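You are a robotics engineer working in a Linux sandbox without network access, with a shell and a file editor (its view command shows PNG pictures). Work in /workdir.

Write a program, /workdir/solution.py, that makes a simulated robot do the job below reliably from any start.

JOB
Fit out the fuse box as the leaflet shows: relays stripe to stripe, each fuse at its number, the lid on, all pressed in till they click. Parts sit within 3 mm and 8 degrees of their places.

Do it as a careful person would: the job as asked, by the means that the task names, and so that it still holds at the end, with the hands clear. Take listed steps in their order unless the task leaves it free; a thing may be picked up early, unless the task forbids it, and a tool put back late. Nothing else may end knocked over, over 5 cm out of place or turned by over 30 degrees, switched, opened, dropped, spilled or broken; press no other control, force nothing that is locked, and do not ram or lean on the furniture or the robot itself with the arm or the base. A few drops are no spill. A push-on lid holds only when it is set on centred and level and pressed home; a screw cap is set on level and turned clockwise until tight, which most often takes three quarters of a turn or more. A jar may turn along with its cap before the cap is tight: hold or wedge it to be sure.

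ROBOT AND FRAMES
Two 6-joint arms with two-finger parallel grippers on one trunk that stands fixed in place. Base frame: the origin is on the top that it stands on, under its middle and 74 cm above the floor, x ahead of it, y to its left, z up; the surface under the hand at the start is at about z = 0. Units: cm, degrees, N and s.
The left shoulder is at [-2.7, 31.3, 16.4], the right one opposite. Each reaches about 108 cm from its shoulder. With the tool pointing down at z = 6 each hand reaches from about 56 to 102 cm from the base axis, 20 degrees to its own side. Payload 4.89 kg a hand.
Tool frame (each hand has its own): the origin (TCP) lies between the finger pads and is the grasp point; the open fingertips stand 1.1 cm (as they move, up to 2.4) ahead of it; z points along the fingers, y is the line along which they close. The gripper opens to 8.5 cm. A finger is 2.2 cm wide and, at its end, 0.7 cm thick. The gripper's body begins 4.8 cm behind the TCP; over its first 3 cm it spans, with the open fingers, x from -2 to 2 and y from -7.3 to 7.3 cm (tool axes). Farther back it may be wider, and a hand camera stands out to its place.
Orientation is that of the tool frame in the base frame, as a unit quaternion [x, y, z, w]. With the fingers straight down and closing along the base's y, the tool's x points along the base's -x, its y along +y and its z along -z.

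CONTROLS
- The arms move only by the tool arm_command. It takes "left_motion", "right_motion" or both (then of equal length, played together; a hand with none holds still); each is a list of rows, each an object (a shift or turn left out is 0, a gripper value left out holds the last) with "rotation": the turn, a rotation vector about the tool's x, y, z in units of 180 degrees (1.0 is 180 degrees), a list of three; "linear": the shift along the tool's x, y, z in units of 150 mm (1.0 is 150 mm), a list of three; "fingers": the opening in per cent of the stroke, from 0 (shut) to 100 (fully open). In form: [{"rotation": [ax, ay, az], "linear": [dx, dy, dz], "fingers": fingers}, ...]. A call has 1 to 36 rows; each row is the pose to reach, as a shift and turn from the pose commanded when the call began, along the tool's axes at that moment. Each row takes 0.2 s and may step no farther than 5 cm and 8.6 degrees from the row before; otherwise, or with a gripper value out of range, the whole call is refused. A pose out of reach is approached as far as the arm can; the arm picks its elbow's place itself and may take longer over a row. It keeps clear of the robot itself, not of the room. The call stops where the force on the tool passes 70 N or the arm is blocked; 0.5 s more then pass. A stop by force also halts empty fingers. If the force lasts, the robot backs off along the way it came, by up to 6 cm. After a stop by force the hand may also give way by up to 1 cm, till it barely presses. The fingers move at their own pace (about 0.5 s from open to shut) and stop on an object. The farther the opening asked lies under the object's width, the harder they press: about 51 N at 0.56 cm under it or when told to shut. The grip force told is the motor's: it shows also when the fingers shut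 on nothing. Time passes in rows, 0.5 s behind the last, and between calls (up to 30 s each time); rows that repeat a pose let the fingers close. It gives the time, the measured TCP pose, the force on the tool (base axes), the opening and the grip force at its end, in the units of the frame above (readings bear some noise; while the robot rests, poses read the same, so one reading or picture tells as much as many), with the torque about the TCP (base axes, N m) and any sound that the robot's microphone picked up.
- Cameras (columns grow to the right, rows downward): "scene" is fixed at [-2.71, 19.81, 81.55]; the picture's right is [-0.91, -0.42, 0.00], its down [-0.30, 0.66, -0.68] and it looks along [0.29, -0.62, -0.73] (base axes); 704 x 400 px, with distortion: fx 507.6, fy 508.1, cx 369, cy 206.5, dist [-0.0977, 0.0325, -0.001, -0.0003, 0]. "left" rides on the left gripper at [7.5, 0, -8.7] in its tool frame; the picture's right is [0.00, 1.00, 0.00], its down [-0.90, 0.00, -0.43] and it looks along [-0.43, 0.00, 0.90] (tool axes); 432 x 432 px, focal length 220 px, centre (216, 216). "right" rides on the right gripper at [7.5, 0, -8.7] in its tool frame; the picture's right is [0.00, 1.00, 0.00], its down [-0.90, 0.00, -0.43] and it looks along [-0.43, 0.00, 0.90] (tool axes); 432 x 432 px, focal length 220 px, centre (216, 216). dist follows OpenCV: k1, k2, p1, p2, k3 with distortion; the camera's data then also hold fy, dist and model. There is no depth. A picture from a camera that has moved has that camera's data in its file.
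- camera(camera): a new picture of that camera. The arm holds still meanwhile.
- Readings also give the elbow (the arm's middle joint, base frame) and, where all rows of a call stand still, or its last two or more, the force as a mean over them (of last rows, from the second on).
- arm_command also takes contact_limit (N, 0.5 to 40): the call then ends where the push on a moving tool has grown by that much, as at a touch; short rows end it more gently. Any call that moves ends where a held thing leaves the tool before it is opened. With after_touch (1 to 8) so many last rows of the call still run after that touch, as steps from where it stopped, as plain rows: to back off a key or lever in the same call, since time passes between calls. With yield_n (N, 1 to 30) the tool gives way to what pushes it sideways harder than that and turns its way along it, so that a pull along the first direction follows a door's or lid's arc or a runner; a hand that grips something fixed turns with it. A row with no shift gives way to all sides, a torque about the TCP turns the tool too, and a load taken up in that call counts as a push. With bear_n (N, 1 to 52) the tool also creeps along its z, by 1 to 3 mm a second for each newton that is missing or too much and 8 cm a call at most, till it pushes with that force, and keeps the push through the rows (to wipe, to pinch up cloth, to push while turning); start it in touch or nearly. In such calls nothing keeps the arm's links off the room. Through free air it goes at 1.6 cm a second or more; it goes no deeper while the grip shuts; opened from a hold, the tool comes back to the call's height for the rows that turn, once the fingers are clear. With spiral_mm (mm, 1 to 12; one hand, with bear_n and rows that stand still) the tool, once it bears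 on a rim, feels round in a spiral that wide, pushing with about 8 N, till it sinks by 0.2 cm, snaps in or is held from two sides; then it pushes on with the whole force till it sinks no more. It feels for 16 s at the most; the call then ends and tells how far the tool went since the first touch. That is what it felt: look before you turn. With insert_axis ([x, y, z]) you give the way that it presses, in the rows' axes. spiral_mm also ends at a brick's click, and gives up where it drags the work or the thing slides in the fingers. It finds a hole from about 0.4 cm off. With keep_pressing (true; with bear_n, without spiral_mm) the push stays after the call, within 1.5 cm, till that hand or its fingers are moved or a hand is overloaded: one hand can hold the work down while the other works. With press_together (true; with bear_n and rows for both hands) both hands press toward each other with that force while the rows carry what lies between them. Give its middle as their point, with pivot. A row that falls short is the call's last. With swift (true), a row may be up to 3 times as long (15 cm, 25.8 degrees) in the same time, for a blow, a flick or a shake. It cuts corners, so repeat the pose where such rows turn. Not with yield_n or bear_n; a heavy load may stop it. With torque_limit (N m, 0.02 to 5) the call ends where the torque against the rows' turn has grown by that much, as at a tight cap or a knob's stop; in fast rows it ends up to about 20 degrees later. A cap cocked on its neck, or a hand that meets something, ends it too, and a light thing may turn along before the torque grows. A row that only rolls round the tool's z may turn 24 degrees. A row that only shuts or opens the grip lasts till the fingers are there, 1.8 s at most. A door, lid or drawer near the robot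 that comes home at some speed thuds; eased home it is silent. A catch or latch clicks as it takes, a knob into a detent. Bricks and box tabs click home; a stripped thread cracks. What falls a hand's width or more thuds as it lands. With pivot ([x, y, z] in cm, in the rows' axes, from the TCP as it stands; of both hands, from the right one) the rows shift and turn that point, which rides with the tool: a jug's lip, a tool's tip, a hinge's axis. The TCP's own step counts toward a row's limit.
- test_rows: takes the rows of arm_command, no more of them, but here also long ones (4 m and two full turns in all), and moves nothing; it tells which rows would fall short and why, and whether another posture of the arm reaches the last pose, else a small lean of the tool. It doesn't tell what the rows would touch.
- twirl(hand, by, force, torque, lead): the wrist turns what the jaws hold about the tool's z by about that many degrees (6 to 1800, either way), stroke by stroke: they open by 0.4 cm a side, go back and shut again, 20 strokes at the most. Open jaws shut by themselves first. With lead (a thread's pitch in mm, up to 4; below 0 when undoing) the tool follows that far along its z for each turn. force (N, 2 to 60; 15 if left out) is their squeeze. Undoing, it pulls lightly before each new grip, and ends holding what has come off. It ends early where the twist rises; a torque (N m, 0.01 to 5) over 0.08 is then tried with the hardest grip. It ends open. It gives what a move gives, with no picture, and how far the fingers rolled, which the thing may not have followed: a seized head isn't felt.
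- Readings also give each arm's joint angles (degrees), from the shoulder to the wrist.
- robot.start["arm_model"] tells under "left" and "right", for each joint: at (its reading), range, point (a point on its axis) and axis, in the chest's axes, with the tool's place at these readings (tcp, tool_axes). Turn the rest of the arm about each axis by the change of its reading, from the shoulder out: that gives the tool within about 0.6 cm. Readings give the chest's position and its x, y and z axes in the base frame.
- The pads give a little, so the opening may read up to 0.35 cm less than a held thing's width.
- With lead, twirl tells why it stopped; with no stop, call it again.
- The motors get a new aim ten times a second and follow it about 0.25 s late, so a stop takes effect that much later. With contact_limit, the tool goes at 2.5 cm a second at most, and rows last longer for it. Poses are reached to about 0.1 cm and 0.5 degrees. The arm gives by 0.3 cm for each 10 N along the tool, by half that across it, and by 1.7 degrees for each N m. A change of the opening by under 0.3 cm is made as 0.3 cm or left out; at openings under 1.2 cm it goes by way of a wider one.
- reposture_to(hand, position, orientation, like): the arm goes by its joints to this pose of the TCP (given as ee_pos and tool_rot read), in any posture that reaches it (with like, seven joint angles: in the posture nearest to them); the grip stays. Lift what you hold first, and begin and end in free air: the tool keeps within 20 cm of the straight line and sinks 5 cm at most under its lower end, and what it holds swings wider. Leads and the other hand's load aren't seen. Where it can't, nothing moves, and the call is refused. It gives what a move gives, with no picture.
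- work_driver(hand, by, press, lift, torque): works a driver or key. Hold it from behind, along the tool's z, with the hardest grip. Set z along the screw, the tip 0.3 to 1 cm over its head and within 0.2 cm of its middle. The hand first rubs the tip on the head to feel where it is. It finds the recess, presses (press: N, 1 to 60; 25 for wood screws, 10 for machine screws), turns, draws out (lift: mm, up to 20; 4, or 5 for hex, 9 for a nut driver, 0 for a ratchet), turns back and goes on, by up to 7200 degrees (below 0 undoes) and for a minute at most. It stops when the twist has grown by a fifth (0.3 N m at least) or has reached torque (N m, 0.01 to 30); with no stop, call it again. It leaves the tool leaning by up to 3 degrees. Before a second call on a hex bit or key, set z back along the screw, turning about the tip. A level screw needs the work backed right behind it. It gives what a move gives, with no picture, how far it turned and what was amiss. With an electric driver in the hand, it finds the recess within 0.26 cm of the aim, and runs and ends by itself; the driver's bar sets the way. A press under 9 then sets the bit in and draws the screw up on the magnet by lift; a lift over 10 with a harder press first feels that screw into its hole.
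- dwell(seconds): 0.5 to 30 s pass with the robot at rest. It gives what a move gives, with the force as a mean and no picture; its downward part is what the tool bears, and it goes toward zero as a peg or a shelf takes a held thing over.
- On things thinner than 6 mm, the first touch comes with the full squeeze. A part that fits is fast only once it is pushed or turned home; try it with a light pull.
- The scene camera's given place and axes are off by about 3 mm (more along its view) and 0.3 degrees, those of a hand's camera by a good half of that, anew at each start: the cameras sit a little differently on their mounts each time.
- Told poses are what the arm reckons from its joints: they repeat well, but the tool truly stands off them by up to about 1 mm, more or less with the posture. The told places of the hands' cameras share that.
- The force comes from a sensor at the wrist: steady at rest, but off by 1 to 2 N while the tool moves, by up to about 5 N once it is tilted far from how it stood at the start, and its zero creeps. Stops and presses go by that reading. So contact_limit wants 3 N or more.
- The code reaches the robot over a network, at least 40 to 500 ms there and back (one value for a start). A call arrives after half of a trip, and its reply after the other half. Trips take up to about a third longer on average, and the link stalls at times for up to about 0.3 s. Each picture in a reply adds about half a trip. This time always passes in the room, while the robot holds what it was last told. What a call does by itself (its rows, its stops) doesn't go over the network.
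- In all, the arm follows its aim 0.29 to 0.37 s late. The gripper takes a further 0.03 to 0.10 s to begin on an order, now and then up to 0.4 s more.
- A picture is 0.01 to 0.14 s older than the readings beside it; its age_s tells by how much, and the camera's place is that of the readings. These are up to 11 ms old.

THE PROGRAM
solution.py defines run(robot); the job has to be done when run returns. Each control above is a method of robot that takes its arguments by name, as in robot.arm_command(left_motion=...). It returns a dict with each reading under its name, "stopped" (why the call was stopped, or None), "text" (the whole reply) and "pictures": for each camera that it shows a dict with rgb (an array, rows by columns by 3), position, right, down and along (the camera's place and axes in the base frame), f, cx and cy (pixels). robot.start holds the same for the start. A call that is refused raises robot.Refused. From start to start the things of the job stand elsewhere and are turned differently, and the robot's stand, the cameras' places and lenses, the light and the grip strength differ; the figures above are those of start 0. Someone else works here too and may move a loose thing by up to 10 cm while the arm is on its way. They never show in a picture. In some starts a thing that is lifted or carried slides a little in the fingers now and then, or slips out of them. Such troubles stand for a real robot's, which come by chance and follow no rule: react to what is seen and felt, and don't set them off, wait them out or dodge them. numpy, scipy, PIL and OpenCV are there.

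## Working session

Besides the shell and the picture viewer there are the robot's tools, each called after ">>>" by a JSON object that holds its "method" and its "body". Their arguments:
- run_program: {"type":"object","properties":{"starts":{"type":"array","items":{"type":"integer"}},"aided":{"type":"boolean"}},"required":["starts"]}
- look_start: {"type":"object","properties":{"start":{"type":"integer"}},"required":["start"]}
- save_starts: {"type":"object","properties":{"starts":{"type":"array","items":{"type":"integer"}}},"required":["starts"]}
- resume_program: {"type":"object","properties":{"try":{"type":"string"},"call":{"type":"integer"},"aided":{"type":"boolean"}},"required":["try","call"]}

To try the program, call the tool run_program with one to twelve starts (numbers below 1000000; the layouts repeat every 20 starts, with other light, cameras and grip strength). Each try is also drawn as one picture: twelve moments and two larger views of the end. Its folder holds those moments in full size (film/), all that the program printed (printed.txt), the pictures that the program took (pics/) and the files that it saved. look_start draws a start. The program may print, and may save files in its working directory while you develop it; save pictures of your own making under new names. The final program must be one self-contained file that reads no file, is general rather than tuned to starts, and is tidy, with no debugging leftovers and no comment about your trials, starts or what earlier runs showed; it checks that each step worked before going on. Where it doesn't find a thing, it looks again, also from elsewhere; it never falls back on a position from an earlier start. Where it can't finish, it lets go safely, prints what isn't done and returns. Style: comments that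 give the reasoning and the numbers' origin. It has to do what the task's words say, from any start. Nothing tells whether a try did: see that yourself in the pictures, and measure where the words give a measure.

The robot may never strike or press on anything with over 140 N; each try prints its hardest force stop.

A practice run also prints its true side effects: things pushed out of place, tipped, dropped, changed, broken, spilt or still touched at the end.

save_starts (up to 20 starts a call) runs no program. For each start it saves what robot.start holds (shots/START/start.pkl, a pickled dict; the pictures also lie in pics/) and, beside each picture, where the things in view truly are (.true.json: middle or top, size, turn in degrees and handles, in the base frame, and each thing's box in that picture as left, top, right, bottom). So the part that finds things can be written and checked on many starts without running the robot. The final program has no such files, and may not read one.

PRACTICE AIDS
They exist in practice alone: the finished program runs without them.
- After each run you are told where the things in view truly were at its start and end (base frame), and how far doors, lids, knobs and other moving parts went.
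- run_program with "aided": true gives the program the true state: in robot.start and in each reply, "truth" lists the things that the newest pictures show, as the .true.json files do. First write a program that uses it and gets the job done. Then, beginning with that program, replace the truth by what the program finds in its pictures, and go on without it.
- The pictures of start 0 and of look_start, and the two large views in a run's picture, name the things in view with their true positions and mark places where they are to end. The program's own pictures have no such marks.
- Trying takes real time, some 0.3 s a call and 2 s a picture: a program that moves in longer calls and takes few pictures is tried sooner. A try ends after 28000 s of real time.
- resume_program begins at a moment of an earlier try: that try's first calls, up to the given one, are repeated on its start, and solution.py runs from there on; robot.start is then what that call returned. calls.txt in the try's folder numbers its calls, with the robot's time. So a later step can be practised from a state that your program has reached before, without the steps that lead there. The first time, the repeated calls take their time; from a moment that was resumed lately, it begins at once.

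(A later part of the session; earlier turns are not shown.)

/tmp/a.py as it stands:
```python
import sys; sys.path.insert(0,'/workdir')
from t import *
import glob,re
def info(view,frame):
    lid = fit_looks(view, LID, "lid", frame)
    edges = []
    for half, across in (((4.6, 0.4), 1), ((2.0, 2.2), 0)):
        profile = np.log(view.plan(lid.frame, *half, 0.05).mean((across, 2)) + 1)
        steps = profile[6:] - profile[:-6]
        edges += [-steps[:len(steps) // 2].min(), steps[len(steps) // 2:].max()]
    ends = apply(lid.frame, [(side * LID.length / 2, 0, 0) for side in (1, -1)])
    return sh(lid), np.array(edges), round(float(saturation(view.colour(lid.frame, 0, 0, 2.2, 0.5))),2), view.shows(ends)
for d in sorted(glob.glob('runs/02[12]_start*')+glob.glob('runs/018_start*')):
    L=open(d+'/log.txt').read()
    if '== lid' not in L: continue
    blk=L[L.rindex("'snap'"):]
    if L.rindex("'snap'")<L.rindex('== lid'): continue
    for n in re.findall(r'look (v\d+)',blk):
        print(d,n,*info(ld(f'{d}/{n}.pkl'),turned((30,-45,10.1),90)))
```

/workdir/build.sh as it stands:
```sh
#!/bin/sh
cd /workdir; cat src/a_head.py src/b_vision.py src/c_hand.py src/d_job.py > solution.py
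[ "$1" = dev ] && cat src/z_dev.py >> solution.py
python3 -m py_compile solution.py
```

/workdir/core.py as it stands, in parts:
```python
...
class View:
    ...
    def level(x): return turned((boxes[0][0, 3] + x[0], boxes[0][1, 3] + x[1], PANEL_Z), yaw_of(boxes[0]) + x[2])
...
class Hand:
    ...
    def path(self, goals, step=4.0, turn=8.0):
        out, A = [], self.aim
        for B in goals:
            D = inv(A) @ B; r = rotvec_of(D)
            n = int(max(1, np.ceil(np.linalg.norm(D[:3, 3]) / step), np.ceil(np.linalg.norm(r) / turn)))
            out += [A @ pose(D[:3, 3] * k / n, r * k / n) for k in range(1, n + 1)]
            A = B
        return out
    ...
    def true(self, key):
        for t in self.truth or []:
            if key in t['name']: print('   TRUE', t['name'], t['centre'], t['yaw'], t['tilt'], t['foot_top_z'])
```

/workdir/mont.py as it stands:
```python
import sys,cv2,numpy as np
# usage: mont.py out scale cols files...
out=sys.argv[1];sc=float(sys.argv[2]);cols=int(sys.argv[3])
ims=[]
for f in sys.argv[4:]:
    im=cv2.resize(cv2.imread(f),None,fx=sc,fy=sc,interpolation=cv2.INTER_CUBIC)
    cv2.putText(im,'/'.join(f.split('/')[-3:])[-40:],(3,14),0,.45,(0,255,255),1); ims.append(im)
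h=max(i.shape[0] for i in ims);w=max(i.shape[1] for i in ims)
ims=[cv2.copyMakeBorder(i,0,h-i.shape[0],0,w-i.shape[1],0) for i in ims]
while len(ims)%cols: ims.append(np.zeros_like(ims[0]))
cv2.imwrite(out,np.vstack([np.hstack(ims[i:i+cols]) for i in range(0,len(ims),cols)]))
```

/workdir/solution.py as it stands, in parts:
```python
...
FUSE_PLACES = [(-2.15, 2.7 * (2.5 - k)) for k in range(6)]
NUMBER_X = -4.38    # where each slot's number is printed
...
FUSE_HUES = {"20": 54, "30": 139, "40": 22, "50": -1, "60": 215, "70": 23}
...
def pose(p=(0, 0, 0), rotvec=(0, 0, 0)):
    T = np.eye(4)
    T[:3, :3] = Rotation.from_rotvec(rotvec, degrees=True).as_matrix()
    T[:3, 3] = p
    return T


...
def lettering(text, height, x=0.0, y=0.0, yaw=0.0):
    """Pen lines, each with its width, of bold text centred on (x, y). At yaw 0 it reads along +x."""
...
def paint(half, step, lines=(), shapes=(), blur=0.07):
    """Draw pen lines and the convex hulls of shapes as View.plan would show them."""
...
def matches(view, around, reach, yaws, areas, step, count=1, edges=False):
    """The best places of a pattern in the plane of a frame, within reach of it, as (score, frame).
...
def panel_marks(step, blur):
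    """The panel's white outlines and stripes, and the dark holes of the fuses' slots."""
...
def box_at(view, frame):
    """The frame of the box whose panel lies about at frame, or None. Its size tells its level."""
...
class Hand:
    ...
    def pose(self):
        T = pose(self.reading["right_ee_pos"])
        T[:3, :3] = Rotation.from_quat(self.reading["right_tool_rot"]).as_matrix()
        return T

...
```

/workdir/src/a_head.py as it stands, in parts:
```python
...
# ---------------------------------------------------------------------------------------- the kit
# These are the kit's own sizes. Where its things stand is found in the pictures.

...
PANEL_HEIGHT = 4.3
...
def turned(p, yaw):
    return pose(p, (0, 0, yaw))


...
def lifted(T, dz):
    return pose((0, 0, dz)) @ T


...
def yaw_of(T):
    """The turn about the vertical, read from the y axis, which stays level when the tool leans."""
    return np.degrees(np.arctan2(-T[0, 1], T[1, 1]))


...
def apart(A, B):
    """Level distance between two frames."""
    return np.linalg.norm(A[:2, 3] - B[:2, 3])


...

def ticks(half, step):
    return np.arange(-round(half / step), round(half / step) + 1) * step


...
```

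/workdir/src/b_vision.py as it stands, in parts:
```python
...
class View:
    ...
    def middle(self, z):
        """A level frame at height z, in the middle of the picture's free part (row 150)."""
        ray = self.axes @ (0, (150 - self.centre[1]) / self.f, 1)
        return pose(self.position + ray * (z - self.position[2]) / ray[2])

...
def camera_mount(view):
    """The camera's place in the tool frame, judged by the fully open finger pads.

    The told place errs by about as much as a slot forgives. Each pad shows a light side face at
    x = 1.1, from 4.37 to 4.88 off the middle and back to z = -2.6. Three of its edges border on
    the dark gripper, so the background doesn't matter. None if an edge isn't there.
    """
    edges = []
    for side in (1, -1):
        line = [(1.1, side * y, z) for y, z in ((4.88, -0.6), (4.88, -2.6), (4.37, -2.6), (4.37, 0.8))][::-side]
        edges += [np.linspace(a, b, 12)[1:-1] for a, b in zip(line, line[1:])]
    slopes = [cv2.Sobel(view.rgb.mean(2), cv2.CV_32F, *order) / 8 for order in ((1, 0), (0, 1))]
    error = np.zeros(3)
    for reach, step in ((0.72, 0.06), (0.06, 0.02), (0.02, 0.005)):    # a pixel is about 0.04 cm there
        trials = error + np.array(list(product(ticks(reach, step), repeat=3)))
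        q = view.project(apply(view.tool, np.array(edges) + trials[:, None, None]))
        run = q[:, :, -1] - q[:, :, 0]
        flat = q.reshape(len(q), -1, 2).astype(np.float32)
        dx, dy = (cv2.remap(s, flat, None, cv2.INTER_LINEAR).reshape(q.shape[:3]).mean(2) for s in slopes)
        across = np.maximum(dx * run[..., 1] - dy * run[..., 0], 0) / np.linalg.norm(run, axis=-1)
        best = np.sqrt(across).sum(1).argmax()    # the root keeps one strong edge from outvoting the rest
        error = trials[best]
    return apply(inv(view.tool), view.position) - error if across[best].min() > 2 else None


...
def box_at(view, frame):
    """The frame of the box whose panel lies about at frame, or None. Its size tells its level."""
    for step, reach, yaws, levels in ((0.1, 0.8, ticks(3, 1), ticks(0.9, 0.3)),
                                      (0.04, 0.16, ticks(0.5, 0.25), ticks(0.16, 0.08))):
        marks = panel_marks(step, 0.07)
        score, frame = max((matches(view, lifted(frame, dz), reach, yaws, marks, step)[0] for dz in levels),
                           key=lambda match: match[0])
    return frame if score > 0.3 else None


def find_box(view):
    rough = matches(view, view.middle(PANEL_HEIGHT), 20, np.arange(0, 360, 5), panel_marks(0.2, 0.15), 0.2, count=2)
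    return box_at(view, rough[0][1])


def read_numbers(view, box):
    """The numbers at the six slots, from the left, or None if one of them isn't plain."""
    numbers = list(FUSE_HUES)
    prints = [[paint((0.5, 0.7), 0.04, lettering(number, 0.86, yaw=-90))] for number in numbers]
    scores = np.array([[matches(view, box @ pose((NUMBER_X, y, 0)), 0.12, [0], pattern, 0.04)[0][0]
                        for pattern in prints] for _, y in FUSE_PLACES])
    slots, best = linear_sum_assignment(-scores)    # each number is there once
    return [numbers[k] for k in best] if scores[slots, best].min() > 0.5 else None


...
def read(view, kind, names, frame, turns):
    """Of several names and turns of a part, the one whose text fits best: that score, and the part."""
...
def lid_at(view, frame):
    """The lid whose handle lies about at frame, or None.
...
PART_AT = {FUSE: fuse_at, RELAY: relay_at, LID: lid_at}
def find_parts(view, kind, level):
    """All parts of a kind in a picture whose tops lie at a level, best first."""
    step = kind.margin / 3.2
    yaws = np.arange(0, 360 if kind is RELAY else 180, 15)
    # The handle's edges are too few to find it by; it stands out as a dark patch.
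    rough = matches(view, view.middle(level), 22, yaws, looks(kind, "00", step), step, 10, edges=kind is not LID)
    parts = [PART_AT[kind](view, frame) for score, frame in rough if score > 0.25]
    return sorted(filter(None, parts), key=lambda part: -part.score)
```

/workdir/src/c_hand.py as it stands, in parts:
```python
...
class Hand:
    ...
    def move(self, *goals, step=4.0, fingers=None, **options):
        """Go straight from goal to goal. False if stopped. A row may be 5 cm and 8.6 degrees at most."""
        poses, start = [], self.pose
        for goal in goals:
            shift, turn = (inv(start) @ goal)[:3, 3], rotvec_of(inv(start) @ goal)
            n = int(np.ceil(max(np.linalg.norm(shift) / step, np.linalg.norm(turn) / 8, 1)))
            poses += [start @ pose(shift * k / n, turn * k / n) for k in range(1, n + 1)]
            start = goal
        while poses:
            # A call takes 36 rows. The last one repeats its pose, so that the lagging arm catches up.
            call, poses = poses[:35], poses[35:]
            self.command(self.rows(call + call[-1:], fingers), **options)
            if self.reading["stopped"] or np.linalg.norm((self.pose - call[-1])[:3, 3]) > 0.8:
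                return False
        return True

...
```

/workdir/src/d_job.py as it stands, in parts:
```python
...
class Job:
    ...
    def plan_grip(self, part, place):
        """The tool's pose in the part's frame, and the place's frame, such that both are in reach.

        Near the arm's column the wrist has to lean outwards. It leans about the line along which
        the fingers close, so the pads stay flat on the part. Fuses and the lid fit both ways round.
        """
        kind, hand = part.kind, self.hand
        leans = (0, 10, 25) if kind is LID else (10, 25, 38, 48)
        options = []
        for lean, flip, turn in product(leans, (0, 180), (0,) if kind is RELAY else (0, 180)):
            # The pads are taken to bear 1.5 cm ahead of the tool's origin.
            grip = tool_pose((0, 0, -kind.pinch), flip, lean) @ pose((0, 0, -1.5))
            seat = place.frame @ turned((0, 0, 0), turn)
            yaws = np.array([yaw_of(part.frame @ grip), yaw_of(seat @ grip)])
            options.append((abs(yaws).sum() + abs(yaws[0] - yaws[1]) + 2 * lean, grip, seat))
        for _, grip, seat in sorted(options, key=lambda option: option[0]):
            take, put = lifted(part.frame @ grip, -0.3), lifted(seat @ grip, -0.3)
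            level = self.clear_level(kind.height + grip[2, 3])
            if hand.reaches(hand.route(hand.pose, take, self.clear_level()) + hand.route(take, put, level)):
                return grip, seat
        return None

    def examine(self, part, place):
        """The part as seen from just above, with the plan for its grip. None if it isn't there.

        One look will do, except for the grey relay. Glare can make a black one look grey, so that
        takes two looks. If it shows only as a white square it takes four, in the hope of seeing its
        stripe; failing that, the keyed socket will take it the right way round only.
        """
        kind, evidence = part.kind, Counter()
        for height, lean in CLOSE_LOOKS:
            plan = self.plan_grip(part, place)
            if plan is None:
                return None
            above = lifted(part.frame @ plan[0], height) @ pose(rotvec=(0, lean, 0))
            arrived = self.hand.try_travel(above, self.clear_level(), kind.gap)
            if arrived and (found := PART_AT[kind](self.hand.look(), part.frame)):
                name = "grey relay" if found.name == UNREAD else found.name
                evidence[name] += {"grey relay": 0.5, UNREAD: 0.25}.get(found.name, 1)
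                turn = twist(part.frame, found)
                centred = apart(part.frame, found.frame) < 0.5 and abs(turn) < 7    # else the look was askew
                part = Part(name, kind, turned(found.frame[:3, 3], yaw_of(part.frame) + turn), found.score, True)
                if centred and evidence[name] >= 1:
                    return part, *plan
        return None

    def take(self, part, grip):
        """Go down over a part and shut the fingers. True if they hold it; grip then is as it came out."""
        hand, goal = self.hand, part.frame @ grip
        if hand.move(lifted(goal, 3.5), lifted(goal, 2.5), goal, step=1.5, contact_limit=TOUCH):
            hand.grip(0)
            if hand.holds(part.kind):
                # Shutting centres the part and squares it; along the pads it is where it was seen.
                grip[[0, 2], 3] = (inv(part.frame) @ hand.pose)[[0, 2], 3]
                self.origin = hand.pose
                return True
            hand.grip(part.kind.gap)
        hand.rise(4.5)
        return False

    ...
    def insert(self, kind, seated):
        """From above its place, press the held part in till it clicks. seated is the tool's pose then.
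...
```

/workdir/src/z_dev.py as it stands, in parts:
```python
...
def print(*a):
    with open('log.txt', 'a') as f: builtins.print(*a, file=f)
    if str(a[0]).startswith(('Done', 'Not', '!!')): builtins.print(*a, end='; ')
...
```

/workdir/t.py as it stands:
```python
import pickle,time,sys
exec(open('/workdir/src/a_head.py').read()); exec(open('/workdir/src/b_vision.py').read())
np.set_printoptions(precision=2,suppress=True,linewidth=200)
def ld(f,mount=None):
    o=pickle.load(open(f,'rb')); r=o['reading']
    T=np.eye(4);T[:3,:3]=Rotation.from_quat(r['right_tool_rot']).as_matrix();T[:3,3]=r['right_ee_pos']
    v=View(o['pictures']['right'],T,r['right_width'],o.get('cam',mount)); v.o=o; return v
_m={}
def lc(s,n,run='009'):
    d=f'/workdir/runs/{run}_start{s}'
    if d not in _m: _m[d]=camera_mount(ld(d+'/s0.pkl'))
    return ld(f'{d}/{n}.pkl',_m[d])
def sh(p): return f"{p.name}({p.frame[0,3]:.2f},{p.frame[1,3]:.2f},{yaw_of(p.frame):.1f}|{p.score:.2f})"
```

>>> {"method": "run_program", "body": {"starts": [46,49], "aided": true}}

```text
start 46: the program ran to its end; ended at 164 s after 125 calls; force stops 0; side effects: none; picture: runs/027_start46/film.png
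truly, at the start (base frame, cm): orange fuse middle [16.9, -27.3, 2.3], turned -90.0 degrees; yellow fuse middle [16.9, -17.7, 2.3], turned -90.0 degrees; blue fuse middle [23.1, -22.5, 2.3], turned -90.0 degrees; green fuse middle [16.9, -22.5, 2.3], turned -90.0 degrees; brown fuse middle [23.1, -27.3, 2.3], turned -90.0 degrees; red fuse middle [23.1, -17.7, 2.3], turned -90.0 degrees; black relay middle [14.5, -62.5, 2.6], turned -90.0 degrees; grey relay middle [14.5, -74.5, 2.6], turned -90.0 degrees; black relay middle [14.5, -68.5, 2.6], turned -90.0 degrees; fuse box lid middle [31.3, -68.9, 3.3], turned -87.0 degrees; leaflet middle [50.1, -45.0, 13.3], turned -90.0 degrees; ball mast middle [26.5, 3.0, 5.3], turned -90.0 degrees; brass finial middle [27.5, 10.0, 2.1], turned -90.0 degrees; vane arrow middle [35.0, 19.5, 2.5], turned -90.0 degrees; vane bearing middle [18.5, 3.0, 0.5], turned -90.0 degrees; compass cover middle [20.0, 10.0, 0.6], turned -90.0 degrees
truly, at the end (base frame, cm): orange fuse middle [16.9, -27.3, 2.3], turned -90.0 degrees; yellow fuse middle [17.0, -17.7, 2.3], turned -90.0 degrees; blue fuse middle [25.1, -22.4, 3.2], turned -89.0 degrees; green fuse middle [16.9, -22.5, 2.3], turned -89.0 degrees; brown fuse middle [23.1, -27.3, 2.3], turned -90.0 degrees; red fuse middle [23.2, -17.7, 2.3], turned -91.0 degrees; black relay middle [14.6, -62.6, 2.6], turned -88.0 degrees; grey relay middle [18.9, -72.4, 1.4], turned -93.0 degrees; black relay middle [14.5, -68.4, 2.6], turned -89.0 degrees; fuse box lid middle [31.3, -68.9, 3.3], turned -87.0 degrees; vane arrow middle [35.0, 19.5, 2.5], turned -90.0 degrees; ball mast middle [26.5, 3.0, 5.3], turned -90.0 degrees; brass finial middle [27.5, 10.0, 2.1], turned -90.0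 degrees; east arm middle [27.9, 24.2, 4.3], turned -90.0 degrees; west arm middle [22.3, 23.3, 4.3], turned -90.0 degrees; compass cover middle [20.0, 10.0, 0.6], turned -90.0 degrees

start 49: the program ran to its end; ended at 161 s after 124 calls; force stops 0; side effects: none; picture: runs/027_start49/film.png
truly, at the start (base frame, cm): orange fuse middle [16.9, -27.3, 2.3], turned -90.0 degrees; yellow fuse middle [16.9, -17.7, 2.3], turned -90.0 degrees; blue fuse middle [23.1, -22.5, 2.3], turned -90.0 degrees; green fuse middle [16.9, -22.5, 2.3], turned -90.0 degrees; brown fuse middle [23.1, -27.3, 2.3], turned -90.0 degrees; red fuse middle [23.1, -17.7, 2.3], turned -90.0 degrees; black relay middle [14.5, -62.5, 2.6], turned -90.0 degrees; grey relay middle [14.5, -74.5, 2.6], turned -90.0 degrees; black relay middle [14.5, -68.5, 2.6], turned -90.0 degrees; fuse box lid middle [29.7, -72.7, 3.3], turned -104.0 degrees; ball mast middle [26.5, 3.0, 5.3], turned -90.0 degrees; brass finial middle [27.5, 10.0, 2.1], turned -90.0 degrees; vane arrow middle [35.0, 19.5, 2.5], turned -90.0 degrees; east arm middle [27.9, 24.2, 4.3], turned -90.0 degrees; vane bearing middle [18.5, 3.0, 0.5], turned -90.0 degrees; compass cover middle [20.0, 10.0, 0.6], turned -90.0 degrees
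truly, at the end (base frame, cm): orange fuse middle [16.9, -27.3, 2.3], turned -90.0 degrees; yellow fuse middle [16.9, -17.7, 2.3], turned -89.0 degrees; blue fuse middle [32.4, -20.8, 0.4], turned 87.0 degrees; green fuse middle [17.0, -22.5, 2.3], turned -90.0 degrees; brown fuse middle [32.2, -26.5, 0.4], turned 86.0 degrees; red fuse middle [23.2, -17.7, 2.3], turned -91.0 degrees; black relay middle [14.5, -62.5, 2.6], turned -90.0 degrees; grey relay middle [14.5, -74.6, 2.6], turned -89.0 degrees; black relay middle [14.6, -68.5, 2.6], turned -77.0 degrees; fuse box lid middle [29.7, -72.7, 3.3], turned -104.0 degrees; vane arrow middle [35.0, 19.5, 2.5], turned -90.0 degrees; east arm middle [27.9, 24.2, 4.3], turned -90.0 degrees; brass finial middle [27.5, 10.0, 2.1], turned -90.0 degrees; ball mast middle [26.5, 3.0, 5.3], turned -90.0 degrees; west arm middle [22.3, 23.3, 4.3], turned -90.0 degrees; leaflet middle [49.1, 47.0, 13.3], turned -90.0 degrees
```

```bash
cd /workdir && ./build.sh; grep -h "##" runs/027_start*/log.txt | cut -c1-250
```

```text
## fuse 40 2.0 [('orange fuse', [16.9, -27.3, 2.3], 0, -90.0)]
## black relay 3.0 [('black relay', [14.6, -62.6, 2.6], 0, -88.0)]
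## fuse 20 3.0 [('yellow fuse', [17.0, -17.7, 2.3], 0, -90.0)]
## fuse 60 4.0 [('blue fuse', [25.1, -22.4, 3.2], 90, -89.0)]
## fuse 30 3.0 [('blue fuse', [25.1, -22.4, 3.2], 90, -89.0), ('green fuse', [16.9, -22.5, 2.3], 0, -89.0)]
## fuse 50 5.0 [('blue fuse', [25.1, -22.4, 3.2], 90, -89.0), ('red fuse', [23.2, -17.7, 2.3], 0, -91.0)]
## fuse 70 2.0 [('blue fuse', [25.1, -22.4, 3.2], 90, -89.0), ('brown fuse', [23.1, -27.3, 2.3], 0, -90.0)]
## black relay 3.0 [('blue fuse', [25.1, -22.4, 3.2], 90, -89.0), ('black relay', [14.5, -68.4, 2.6], 0, -89.0)]
## grey relay 5.0 [('blue fuse', [25.1, -22.4, 3.2], 90, -89.0), ('grey relay', [18.9, -72.4, 1.4], 90, -93.0)]
## fuse 70 4.0 [('brown fuse', [32.2, -26.5, 0.4], 88, 86.0)]
## fuse 40 2.0 [('orange fuse', [16.9, -27.3, 2.3], 0, -90.0), ('brown fuse', [32.2, -26.5, 0.4], 88, 86.0)]
## black relay 5.0 [('brown fuse', [32.2, -26.5, 0.4], 88, 86.0), ('black relay', [14.5, -62.5, 2.6], 0, -90.0)]
## fuse 20 5.0 [('yellow fuse', [16.9, -17.7, 2.3], 0, -89.0), ('brown fuse', [32.2, -26.5, 0.4], 88, 86.0)]
## fuse 60 5.0 [('blue fuse', [32.4, -20.8, 0.4], 88, 87.0), ('brown fuse', [32.2, -26.5, 0.4], 88, 86.0)]
## fuse 30 5.0 [('blue fuse', [32.4, -20.8, 0.4], 88, 87.0), ('green fuse', [17.0, -22.5, 2.3], 0, -90.0), ('brown fuse', [32.2, -26.5, 0.4], 88, 86.0)]
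## fuse 50 3.0 [('blue fuse', [32.4, -20.8, 0.4], 88, 87.0), ('brown fuse', [32.2, -26.5, 0.4], 88, 86.0), ('red fuse', [23.2, -17.7, 2.3], 0, -91.0)]
## black relay 2.0 [('blue fuse', [32.4, -20.8, 0.4], 88, 87.0), ('brown fuse', [32.2, -26.5, 0.4], 88, 86.0), ('black relay', [14.6, -68.5, 2.6], 0, -77.0)]
## grey relay 2.0 [('blue fuse', [32.4, -20.8, 0.4], 88, 87.0), ('brown fuse', [32.2, -26.5, 0.4], 88, 86.0), ('grey relay', [14.5, -74.6, 2.6], 0, -89.0)]
```

```bash
cd /workdir; cat > src/x_exp.py <<'E'
_release = Job.release
def release(self, place):
    keep = PART_AT[place.kind]; PART_AT[place.kind] = lambda *a: None
    try: _release(self, place)
    finally: PART_AT[place.kind] = keep
Job.release = release
E
cat src/a_head.py src/b_vision.py src/c_hand.py src/d_job.py src/z_dev.py src/x_exp.py > solution.py; python3 -m py_compile solution.py
```

```text
(no output)
```

>>> {"method": "run_program", "body": {"starts": [41], "aided": true}}

```text
start 41: the program ran to its end; ended at 472 s after 244 calls; force stops 0; side effects: none; picture: runs/028_start41/film.png
truly, at the start (base frame, cm): orange fuse middle [16.9, -27.3, 2.3], turned -90.0 degrees; yellow fuse middle [16.9, -17.7, 2.3], turned -90.0 degrees; blue fuse middle [23.1, -22.5, 2.3], turned -90.0 degrees; green fuse middle [16.9, -22.5, 2.3], turned -90.0 degrees; brown fuse middle [23.1, -27.3, 2.3], turned -90.0 degrees; red fuse middle [23.1, -17.7, 2.3], turned -90.0 degrees; black relay middle [14.5, -62.5, 2.6], turned -90.0 degrees; grey relay middle [14.5, -74.5, 2.6], turned -90.0 degrees; black relay middle [14.5, -68.5, 2.6], turned -90.0 degrees; fuse box lid middle [29.7, -69.9, 3.3], turned -70.0 degrees; ball mast middle [26.5, 3.0, 5.3], turned -90.0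 degrees; brass finial middle [27.5, 10.0, 2.1], turned -90.0 degrees; vane arrow middle [35.0, 19.5, 2.5], turned -90.0 degrees; vane bearing middle [18.5, 3.0, 0.5], turned -90.0 degrees; leaflet middle [50.1, -45.0, 13.3], turned -90.0 degrees; compass cover middle [20.0, 10.0, 0.6], turned -90.0 degrees
truly, at the end (base frame, cm): orange fuse middle [27.8, -38.2, 4.9], turned -90.0 degrees; yellow fuse middle [27.8, -40.9, 4.9], turned -90.0 degrees; blue fuse middle [27.8, -43.6, 4.9], turned -90.0 degrees; green fuse middle [27.8, -46.3, 4.9], turned -90.0 degrees; brown fuse middle [27.8, -49.0, 4.9], turned -90.0 degrees; red fuse middle [27.8, -51.8, 4.9], turned -90.0 degrees; black relay middle [33.5, -39.6, 5.2], turned -90.0 degrees; grey relay middle [33.6, -45.0, 5.2], turned -90.0 degrees; black relay middle [33.5, -50.4, 5.2], turned -90.0 degrees; fuse box lid middle [30.0, -45.0, 6.9], turned -90.0 degrees; leaflet middle [50.1, -45.0, 13.3], turned -90.0 degrees; vane arrow middle [35.0, 19.5, 2.5], turned -90.0 degrees; ball mast middle [26.5, 3.0, 5.3], turned -90.0 degrees; brass finial middle [27.5, 10.0, 2.1], turned -90.0 degrees; east arm middle [27.9, 24.2, 4.3], turned -90.0 degrees; west arm middle [22.3, 23.3, 4.3], turned -90.0 degrees
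!! felt black relay; !! felt grey relay; !! felt black relay; !! felt fuse 40; !! felt fuse 20; !! felt fuse 60; !! felt fuse 30; !! felt fuse 70; !! felt fuse 50; !! felt lid; Done: three relays, six fuses and the lid have clicked in.;
```

```bash
cd /workdir && ./build.sh; grep -B3 -A2 "felt" runs/028_start41/log.txt | cut -c1-150 | sed -n '1,7p;22,28p;64,72p'; python3 /tmp/a.py >/dev/null; python3 - <<'E'
import sys; sys.path.insert(0,'/workdir')
from t import *
for n in (26,27,28): print(sh(lid_at(ld(f'/workdir/runs/022_start41/v{n}.pkl'),turned((30,-45,10.1),90))))
E
```

```text
  look v09 [ 33.66 -39.57  19.37] 
  87s n10 [ 33.64 -39.58   7.47] err [-0.03 -0.01  0.06] F [0.0, 0.4, -0.4] w 4.05 ['contact_limit']  
  89s n2 [ 33.66 -39.57   7.48] err [0.02 0.01 0.01] F [0.6, 1.0, 0.1] w 2.81   
!! felt black relay
  90s n2 [ 33.64 -39.57   7.39] err [-0.02  0.   -0.09] F [0.2, 0.4, -0.5] w 4.05   
  92s n5 [ 33.66 -39.58  11.88] err [ 0.02 -0.01 -0.01] F [-0.3, 0.7, -0.8] w 4.08   
--
  look v22 [ 28.65 -38.28  19.02] 
  218s n10 [ 28.73 -38.17   7.05] err [0.04 0.05 0.04] F [0.7, 0.7, -0.4] w 1.97 ['contact_limit']  
  219s n2 [ 28.73 -38.18   7.06] err [ 0.   -0.01  0.01] F [0.8, 0.4, -0.3] w 0.92   
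!! felt fuse 40
  221s n2 [ 28.73 -38.18   7.05] err [ 0.    0.   -0.01] F [0.7, 0.9, -0.8] w 1.97   
  223s n5 [ 28.67 -38.16  11.52] err [-0.06  0.02 -0.03] F [1.1, 0.7, -0.9] w 2.0   
--
  look v46 [ 29.97 -44.92  22.87] 
  465s n10 [ 29.95 -44.77  10.93] err [-0.01  0.08  0.03] F [0.4, 0.6, -0.8] w 4.51 ['contact_limit']  
  467s n2 [ 29.99 -44.78  10.96] err [ 0.04 -0.01  0.03] F [-1.6, 2.3, 2.8] w 1.59   
!! felt lid
  468s n2 [ 29.93 -44.72  10.94] err [-0.06  0.06 -0.02] F [0.6, 0.7, -0.4] w 4.51   
  470s n5 [ 29.94 -44.7   15.41] err [ 0.01  0.02 -0.03] F [0.6, 0.9, -0.8] w 4.51   
lid(30.00,-44.84,90.0|0.37)
lid(29.95,-44.84,90.0|0.42)
lid(29.95,-44.84,90.0|0.44)
```

```bash
cd /workdir; time python3 ev.py 'runs/026_start*' 2>&1 | cut -c1-220
```

```text
close black 26 / 26 score [0.81 0.89] sum [1.6  1.68] dx [-0.09 -0.06 -0.01] dy [-0.02  0.01  0.09] yaw [-1.  0.]
close grey 24 / 24 score [0.73 0.82] sum [1.29 1.41] dx [-0.09 -0.06 -0.03] dy [-0.07 -0.    0.06] yaw [0. 1.]
close fuse 20 12 / 12 score [0.74 0.83] sum [1.33 1.45] dx [-0.06 -0.03  0.05] dy [-0.06 -0.02  0.03] yaw [0. 1.]
close fuse 70 13 / 13 score [0.69 0.77] sum [1.5  1.58] dx [-0.06 -0.01  0.07] dy [-0.05 -0.02  0.01] yaw [-2.  1.]
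close fuse 74 / 74 score [0.69 0.83] sum [1.33 1.53] dx [-0.06 -0.01  0.07] dy [-0.06 -0.02  0.06] yaw [-2.  1.]
close lid 12 / 12 score [0.77 0.82] sum [0.77 0.77] dx [-0.01  0.05  0.13] dy [-0.15 -0.03  0.05] yaw [-1.  1.]
seat black 24 / 24 score [0.82 0.88] sum [1.58 1.66] dx [-0.14 -0.09  0.02] dy [-0.05 -0.02  0.06] yaw [-1.  1.]
seat grey 12 / 12 score [0.75 0.77] sum [1.47 1.49] dx [-0.14 -0.09 -0.03] dy [-0.05 -0.02  0.03] yaw [0. 1.]
seat fuse 20 12 / 12 score [0.79 0.83] sum [1.38 1.39] dx [-0.09 -0.06 -0.01] dy [-0.05 -0.02  0.01] yaw [0. 0.]
seat fuse 70 12 / 12 score [0.74 0.8 ] sum [1.59 1.6 ] dx [-0.14 -0.03  0.02] dy [-0.07 -0.02  0.02] yaw [0. 1.]
seat fuse 72 / 72 score [0.74 0.82] sum [1.38 1.47] dx [-0.14 -0.03  0.02] dy [-0.07 -0.02  0.03] yaw [-1.  1.]
seat lid 12 / 12 score [0.63 0.67] sum [0.63 0.63] dx [-0.06  0.01  0.05] dy [-0.14 -0.06  0.1 ] yaw [0. 1.]
026_start51/v04.pkl relay 3 ['black relay2?=grey relay(14.41,-68.55,-0.0|0.79)', 'grey relay?=relay in glare(14.36,-74.50,-1.0|0.69)', 'None?=relay in glare(30.24,-63.72,25.0|0.56)']
026_start57/v04.pkl relay 3 ['grey relay?=relay in glare(14.49,-74.50,-0.0|0.71)', 'black relay2?=grey relay(14.51,-68.50,1.0|0.69)']
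real	1m48.733s
user	3m24.872s
sys	0m1.867s
```

```bash
cd /workdir && python3 - <<'E'
import sys; sys.path.insert(0,'/workdir')
from t import *
import glob
B=turned((30,-45,4.3),0); S=[];N=[];W=[];F=[]
numbers=list(FUSE_HUES); prints = [[paint((0.5, 0.7), 0.04, lettering(n, 0.86, yaw=-90))] for n in numbers]
for d in sorted(glob.glob('runs/02[26]_start*')):
    v=ld(d+'/v02.pkl'); b=box_at(v,B); marks=panel_marks(0.04,0.07)
    S.append(matches(v,b,0.04,[0],marks,0.04)[0][0])
    F.append(max(matches(ld(d+'/v03.pkl'),pose((22,-22,4.3)),2,[0,90],marks,0.04)[0][0],matches(v,b@turned((0,0,0),180),0.8,[0],marks,0.04)[0][0]))
    sc=np.array([[matches(v, b @ pose((NUMBER_X, y, 0)), 0.12, [0], p, 0.04)[0][0] for p in prints] for _, y in FUSE_PLACES])
    i,j=linear_sum_assignment(-sc); N.append(sc[i,j].min())
print('box',np.min(S),np.median(S),'false',np.max(F),'numbers',np.min(N),np.median(N))
E
sed -n '/^# -.* the job/,$p' solution.py | sed -n '1,12p'
```

```text
box 0.34940454363822937 0.5651022493839264 false 0.03766392916440964 numbers 0.736690878868103 0.8336212933063507
# ------------------------------------------------------------------------------------------ the job

# Views of the table within the right arm's reach. The first three, ahead and to both sides, show
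# all of it. The others are for a second look: nearer, from in between, and at the table's far end.
LOOKOUTS = [tool_pose(p, 0, 12) for p in ((33, -45, 22), (28, -22, 20), (28, -68, 24), (31, -57, 17),
                                          (24, -78, 20), (38, -74, 28), (31, -33, 17), (26, -20, 14))]
# Close looks, as height over the grip and further lean. Glare that spoils one view has moved in
# the next, and the leaning hand throws its shadow on the part.
CLOSE_LOOKS = ((4.5, 0), (5, 18), (5, 32), (8, 0), (3.5, 25), (12, 0))


class Job:
```

```bash
cd /workdir && cat > box_stats.py <<'E'
from t import *
import glob,multiprocessing as mp
cv2.setNumThreads(1)
def fine(view, frame):
    for step, reach, yaws, levels in ((0.1, 0.8, ticks(3, 1), ticks(0.9, 0.3)), (0.04, 0.16, ticks(0.5, 0.25), ticks(0.16, 0.08))):
        marks = panel_marks(step, 0.07)
        score, frame = max((matches(view, lifted(frame, dz), reach, yaws, marks, step)[0] for dz in levels), key=lambda m: m[0])
    return score, frame
def job(d):
    o=[]
    for n in (1,2,3,4):
        v=ld(f'{d}/v{n:02d}.pkl')
        if n==2: s,f=fine(v,turned((30,-45,4.3),0))
        else:
            r=matches(v, v.middle(PANEL_HEIGHT), 20, np.arange(0, 360, 5), panel_marks(0.2, 0.15), 0.2, count=2); s,f=fine(v,r[0][1])
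        o.append((s,*(f[:3,3]-(30,-45,4.3)),yaw_of(f)))
    return d,np.array(o)
with mp.Pool(2) as P: R=P.map(job,sorted(glob.glob('runs/02[126]_start*')))
for d,o in sorted(R,key=lambda r:r[1][:2,0].min())[:7]: print(d[5:],o[0],o[1])
A=np.array([o for d,o in R]); true=np.hypot(A[...,1],A[...,2])<1
print('true',true.sum(0),'min true',np.where(true,A[...,0],9).min(0),'max false',np.where(true,0,A[...,0]).max(0))
print('close err',A[:,1,1:].min(0),A[:,1,1:].max(0))
E
time python3 box_stats.py
```

```text
022_start41 [ 0.44 -0.06  0.02 -0.08  0.25] [ 0.35 -0.04  0.04  0.    0.25]
021_start27 [ 0.5   0.04  0.01 -0.16 -0.  ] [ 0.53  0.04  0.04  0.   -0.  ]
022_start27 [ 0.5   0.04  0.01 -0.16 -0.  ] [ 0.54  0.04  0.04  0.   -0.  ]
022_start39 [ 0.58  0.08  0.02 -0.08 -0.  ] [ 0.51  0.04  0.04  0.   -0.  ]
026_start51 [ 0.61 -0.04 -0.05  0.   -0.  ] [ 0.52  0.04  0.    0.   -0.  ]
022_start43 [0.58 0.01 0.02 0.   0.25] [ 0.54  0.   -0.04  0.   -0.  ]
026_start57 [ 0.54 -0.03 -0.02 -0.08 -0.  ] [ 0.55 -0.04  0.    0.   -0.  ]
true [27 27  0  0] min true [0.44 0.35 9.   9.  ] max false [0.   0.   0.23 0.26]
close err [-0.1  -0.1  -0.08 -0.25] [0.06 0.06 0.   0.25]
real	3m22.810s
user	6m2.984s
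sys	0m1.353s
```

```bash
cd /workdir && sed -i 's/reach, yaws, marks, step)\[0\] for dz/reach, yaws, marks, step, edges=True)[0] for dz/' box_stats.py && time python3 box_stats.py; python3 mont.py /tmp/m.png 0.8 2 runs/022_start41/v01.png runs/022_start41/v02.png
```

```text
022_start41 [ 0.56 -0.06  0.02  0.    0.25] [ 0.51 -0.04  0.04  0.    0.25]
026_start55 [ 0.55 -0.03  0.02  0.   -0.  ] [ 0.63 -0.04  0.    0.   -0.25]
026_start57 [ 0.56 -0.01 -0.02 -0.08 -0.  ] [ 0.64 -0.04  0.    0.   -0.  ]
021_start27 [ 0.56  0.06  0.01 -0.08 -0.  ] [ 0.63  0.06  0.04  0.   -0.  ]
022_start27 [ 0.56  0.06  0.01 -0.08 -0.  ] [ 0.63  0.06  0.04  0.   -0.  ]
026_start48 [ 0.57  0.    0.06  0.   -0.  ] [ 0.58  0.    0.04  0.08 -0.  ]
021_start25 [ 0.57 -0.01 -0.01 -0.08 -0.  ] [ 0.61  0.   -0.04  0.   -0.  ]
true [27 27  0  0] min true [0.55 0.51 9.   9.  ] max false [0.   0.   0.39 0.39]
close err [-0.06 -0.06  0.   -0.25] [0.06 0.06 0.08 0.25]
real	3m32.331s
user	6m21.834s
sys	0m1.325s
```

View /tmp/m.png

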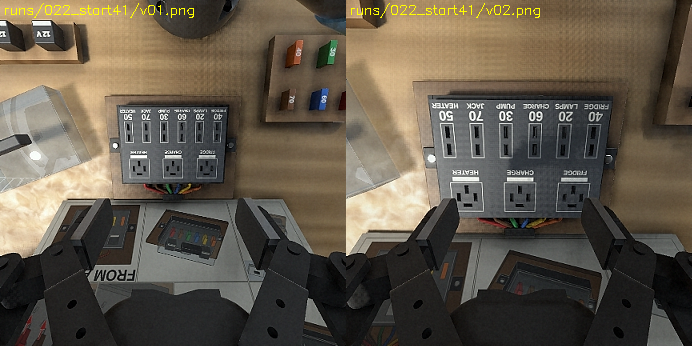

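```bash
cd /workdir && python3 - <<'E'
def edit(p, pairs):
    s=open(p).read()
    for a,b in pairs:
        assert s.count(a)==1,(s.count(a),a); s=s.replace(a,b)
    open(p,'w').write(s)
edit('src/b_vision.py',[
('''    """The frame of the box whose panel lies about at frame, or None. Its size tells its level."""
''','''    """The frame of the box whose panel lies about at frame, or None. Its size tells its level.

    The whole panel scores 0.5 or more; a fit that only some of the slots support stays under 0.4.
    """
'''),
('''        score, frame = max((matches(view, lifted(frame, dz), reach, yaws, marks, step)[0] for dz in levels),
                           key=lambda match: match[0])
    return frame if score > 0.3 else None
''','''        fits = [matches(view, lifted(frame, dz), reach, yaws, marks, step, edges=True)[0] for dz in levels]
        score, frame = max(fits, key=lambda match: match[0])
    return frame if score > 0.4 else None
'''),
('''def find_box(view):
''','''def find_box(view):
    """The frame of the box, wherever and however turned it stands in a picture, or None."""
'''),
('''    """The numbers at the six slots, from the left, or None if one of them isn't plain."""''',
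 '''    """The numbers at the six slots, from the left, or None. A plain number scores 0.7 or more."""'''),
('''    the dark gripper, so the background doesn't matter. None if an edge isn't there.
''','''    the dark gripper, so the background doesn't matter. None if an edge is no steeper than the
    picture's grain, about 2 grey levels a pixel.
'''),
('''    """All parts of a kind in a picture whose tops lie at a level, best first."""
''','''    """All parts of a kind in a picture whose tops lie at a level, best first.

    A coarse, lenient search names places, and the kind's own tests decide at each.
    """
'''),
])
edit('src/a_head.py',[
('''# These are the kit's own sizes. Where its things stand is found in the pictures.''',
 '''# The kit's own sizes, as measured on its parts. Where its things stand is found in the pictures.'''),
('''def ticks(half, step):
''','''def ticks(half, step):
    """Values from -half to half, zero among them."""
'''),
])
edit('src/c_hand.py',[
('''            if self.reading["stopped"] or np.linalg.norm((self.pose - call[-1])[:3, 3]) > 0.8:
                return False
''','''            # A pose out of reach isn't told as a stop, but is missed by far more than the usual millimetre.
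            if self.reading["stopped"] or np.linalg.norm((self.pose - call[-1])[:3, 3]) > 0.8:
                return False
'''),
])
edit('src/d_job.py',[
('''                centred = apart(part.frame, found.frame) < 0.5 and abs(turn) < 7    # else the look was askew
''','''                # A fit at the end of its search (0.5 cm, 9 degrees) may have stopped short: look again.
                centred = apart(part.frame, found.frame) < 0.5 and abs(turn) < 7
'''),
('''            take, put = lifted(part.frame @ grip, -0.3), lifted(seat @ grip, -0.3)
''','''            take, put = lifted(part.frame @ grip, -0.3), lifted(seat @ grip, -0.3)    # with reach to spare
'''),
('''            options.append((abs(yaws).sum()''','''            # The less the hand has to turn and lean, the better.
            options.append((abs(yaws).sum()'''),
('''        """Go down over a part and shut the fingers. True if they hold it; grip then is as it came out."""''',
 '''        """Go down over a part and shut the fingers. True if they hold it; grip is then set to the true hold."""'''),
])
E
./build.sh; awk 'length>120 {print FILENAME": "FNR}' solution.py; python3 -m pyflakes solution.py; grep -n -i -E "start[s ]|trial|debug|open\(|pickle" solution.py; wc -l solution.py; sed -n '/^class Job/,$p' solution.py | sed -n '78,225p'
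```

```text
191:        trials = error + np.array(list(product(ticks(reach, step), repeat=3)))
192:        q = view.project(apply(view.tool, np.array(edges) + trials[:, None, None]))
198:        error = trials[best]
488:        poses, start = [], self.pose
492:            poses += [start @ pose(shift * k / n, turn * k / n) for k in range(1, n + 1)]
493:            start = goal
809 solution.py

    # ---- picking up

    def plan_grip(self, part, place):
        """The tool's pose in the part's frame, and the place's frame, such that both are in reach.

        Near the arm's column the wrist has to lean outwards. It leans about the line along which
        the fingers close, so the pads stay flat on the part. Fuses and the lid fit both ways round.
        """
        kind, hand = part.kind, self.hand
        leans = (0, 10, 25) if kind is LID else (10, 25, 38, 48)
        options = []
        for lean, flip, turn in product(leans, (0, 180), (0,) if kind is RELAY else (0, 180)):
            # The pads are taken to bear 1.5 cm ahead of the tool's origin.
            grip = tool_pose((0, 0, -kind.pinch), flip, lean) @ pose((0, 0, -1.5))
            seat = place.frame @ turned((0, 0, 0), turn)
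            yaws = np.array([yaw_of(part.frame @ grip), yaw_of(seat @ grip)])
            # The less the hand has to turn and lean, the better.
            options.append((abs(yaws).sum() + abs(yaws[0] - yaws[1]) + 2 * lean, grip, seat))
        for _, grip, seat in sorted(options, key=lambda option: option[0]):
            take, put = lifted(part.frame @ grip, -0.3), lifted(seat @ grip, -0.3)    # with reach to spare
            level = self.clear_level(kind.height + grip[2, 3])
            if hand.reaches(hand.route(hand.pose, take, self.clear_level()) + hand.route(take, put, level)):
                return grip, seat
        return None

    def examine(self, part, place):
        """The part as seen from just above, with the plan for its grip. None if it isn't there.

        One look will do, except for the grey relay. Glare can make a black one look grey, so that
        takes two looks. If it shows only as a white square it takes four, in the hope of seeing its
        stripe; failing that, the keyed socket will take it the right way round only.
        """
        kind, evidence = part.kind, Counter()
        for height, lean in CLOSE_LOOKS:
            plan = self.plan_grip(part, place)
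            if plan is None:
                return None
            above = lifted(part.frame @ plan[0], height) @ pose(rotvec=(0, lean, 0))
            arrived = self.hand.try_travel(above, self.clear_level(), kind.gap)
            if arrived and (found := PART_AT[kind](self.hand.look(), part.frame)):
                name = "grey relay" if found.name == UNREAD else found.name
                evidence[name] += {"grey relay": 0.5, UNREAD: 0.25}.get(found.name, 1)
                turn = twist(part.frame, found)
                # A fit at the end of its search (0.5 cm, 9 degrees) may have stopped short: look again.
                centred = apart(part.frame, found.frame) < 0.5 and abs(turn) < 7
                part = Part(name, kind, turned(found.frame[:3, 3], yaw_of(part.frame) + turn), found.score, True)
                if centred and evidence[name] >= 1:
                    return part, *plan
        return None

    def take(self, part, grip):
        """Go down over a part and shut the fingers. True if they hold it; grip is then set to the true hold."""
        hand, goal = self.hand, part.frame @ grip
        if hand.move(lifted(goal, 3.5), lifted(goal, 2.5), goal, step=1.5, contact_limit=TOUCH):
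            hand.grip(0)
            if hand.holds(part.kind):
                # Shutting centres the part and squares it; along the pads it is where it was seen.
                grip[[0, 2], 3] = (inv(part.frame) @ hand.pose)[[0, 2], 3]
                self.origin = hand.pose
                return True
            hand.grip(part.kind.gap)
        hand.rise(4.5)
        return False

    def pick(self, place):
        """Take a part for a place. Returns the tool's pose at which it would be seated there."""
        misses = 0
        for candidate in self.candidates(place):
            if examined := self.examine(candidate, place):
                part, grip, seat = examined
                if part.name == place.name:
                    if self.take(part, grip):
                        return seat @ grip
                    misses += 1
                    if misses == 4:
                        raise Unfinished(f"the {place.name} couldn't be gripped")
                self.seen.append(part)
        raise Unfinished(f"no {place.name} was found standing within reach")

    # ---- putting in

    def carry(self, kind, goal):
        """Bring the held part to 2.8 cm above a pose of the tool. False if it is lost or held up.

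        Blades go in by 1.1 cm; the rest is for a part that has slid down in the fingers.
        """
        hand = self.hand
        hand.rise(2)
        if hand.holds(kind):
            hand.travel(lifted(goal, 5 if kind is LID else 3.5), self.clear_level(kind.height))
        if hand.holds(kind):
            hand.move(lifted(goal, 3.1), lifted(goal, 2.8), step=1.0, contact_limit=TOUCH)
        return hand.holds(kind) and apart(hand.pose, goal) < 0.5

    def insert(self, kind, seated):
        """From above its place, press the held part in till it clicks. seated is the tool's pose then.

        Push fits take up to 45 N, and 52 N is the most that the hand can bear with. A part that stands
        on the rim of its slot is felt into it, in a wider spiral each time. If the tool gets deeper
        than seated with no click, the part has given way in the fingers and needs a new grip.
        """
        hand = self.hand
        for spiral in (4, 6, 9):
            if hand.push(45) or hand.bear(45, 3, spiral_mm=spiral) or hand.push(52):
                return True
            gave_way = hand.pose[2, 3] < seated[2, 3] - 0.2
            hand.rise(2.8)    # it may have gone in askew and jammed
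            hand.move(lifted(seated, 3.1), lifted(seated, 2.8), step=1.0, contact_limit=TOUCH)
            if gave_way or not hand.holds(kind):
                break
        return False

    def put_back(self, kind):
        """Set a part that is still held down where it was taken, and let go."""
        hand = self.hand
        if hand.holds(kind):
            self.carry(kind, self.origin)
            hand.move(self.origin, step=0.5, contact_limit=TOUCH)
        hand.grip(kind.gap)
        hand.rise(4.5)

    def release(self, place):
        """Let go of a part that has clicked, and see that it sits within 3 mm and 8 degrees of its place.

        If glare hides it in every view, the fingers go back down and feel whether it is there.
        """
        hand, kind, seated = self.hand, place.kind, self.hand.pose
        hand.grip(kind.gap)
        for height in (4.5, 8, 12):
            hand.move(lifted(seated, height), step=2)
            part = PART_AT[kind](hand.look(), place.frame)
            if part and apart(part.frame, place.frame) < 0.3 and abs(twist(place.frame, part)) < 8:
                return
        if not self.take(place, inv(place.frame) @ seated):
            raise Unfinished(f"the {place.name} didn't stay in its place")
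        hand.grip(kind.gap)
        hand.rise(4.5)

    def fit(self, place):
        """Fetch a part and press it in. If it slips out or won't go in, begin again with a new grip."""
        kind = place.kind
        for _ in range(4):
            seated = self.pick(place)
            if self.carry(kind, seated) and self.insert(kind, seated):
                self.release(place)
                self.to_do.remove(place.name)
                return
python3.13: No module named pyflakes
```

```bash
cd /workdir && sed -i 's/\btrials\b/guesses/g' src/b_vision.py && ./build.sh && awk 'length>120 {print FILENAME": "FNR}' solution.py; python3 - <<'E'
import ast,re
s=open('/workdir/solution.py').read(); t=ast.parse(s)
names=[n.name for n in ast.walk(t) if isinstance(n,(ast.FunctionDef,ast.ClassDef))]+[x.id for n in t.body if isinstance(n,ast.Assign) for tg in n.targets for x in ast.walk(tg) if isinstance(x,ast.Name)]+[a.asname or a.name for n in t.body if isinstance(n,(ast.Import,ast.ImportFrom)) for a in n.names]
print('used once:',[n for n in names if len(re.findall(r'\b'+n+r'\b',s))<2])
E
grep -c "dev only" solution.py; md5sum solution.py; cp solution.py final_candidate.py
```

```text
used once: []
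0
aed0ff3eb616cd4e61dfc281e327b554  solution.py
```

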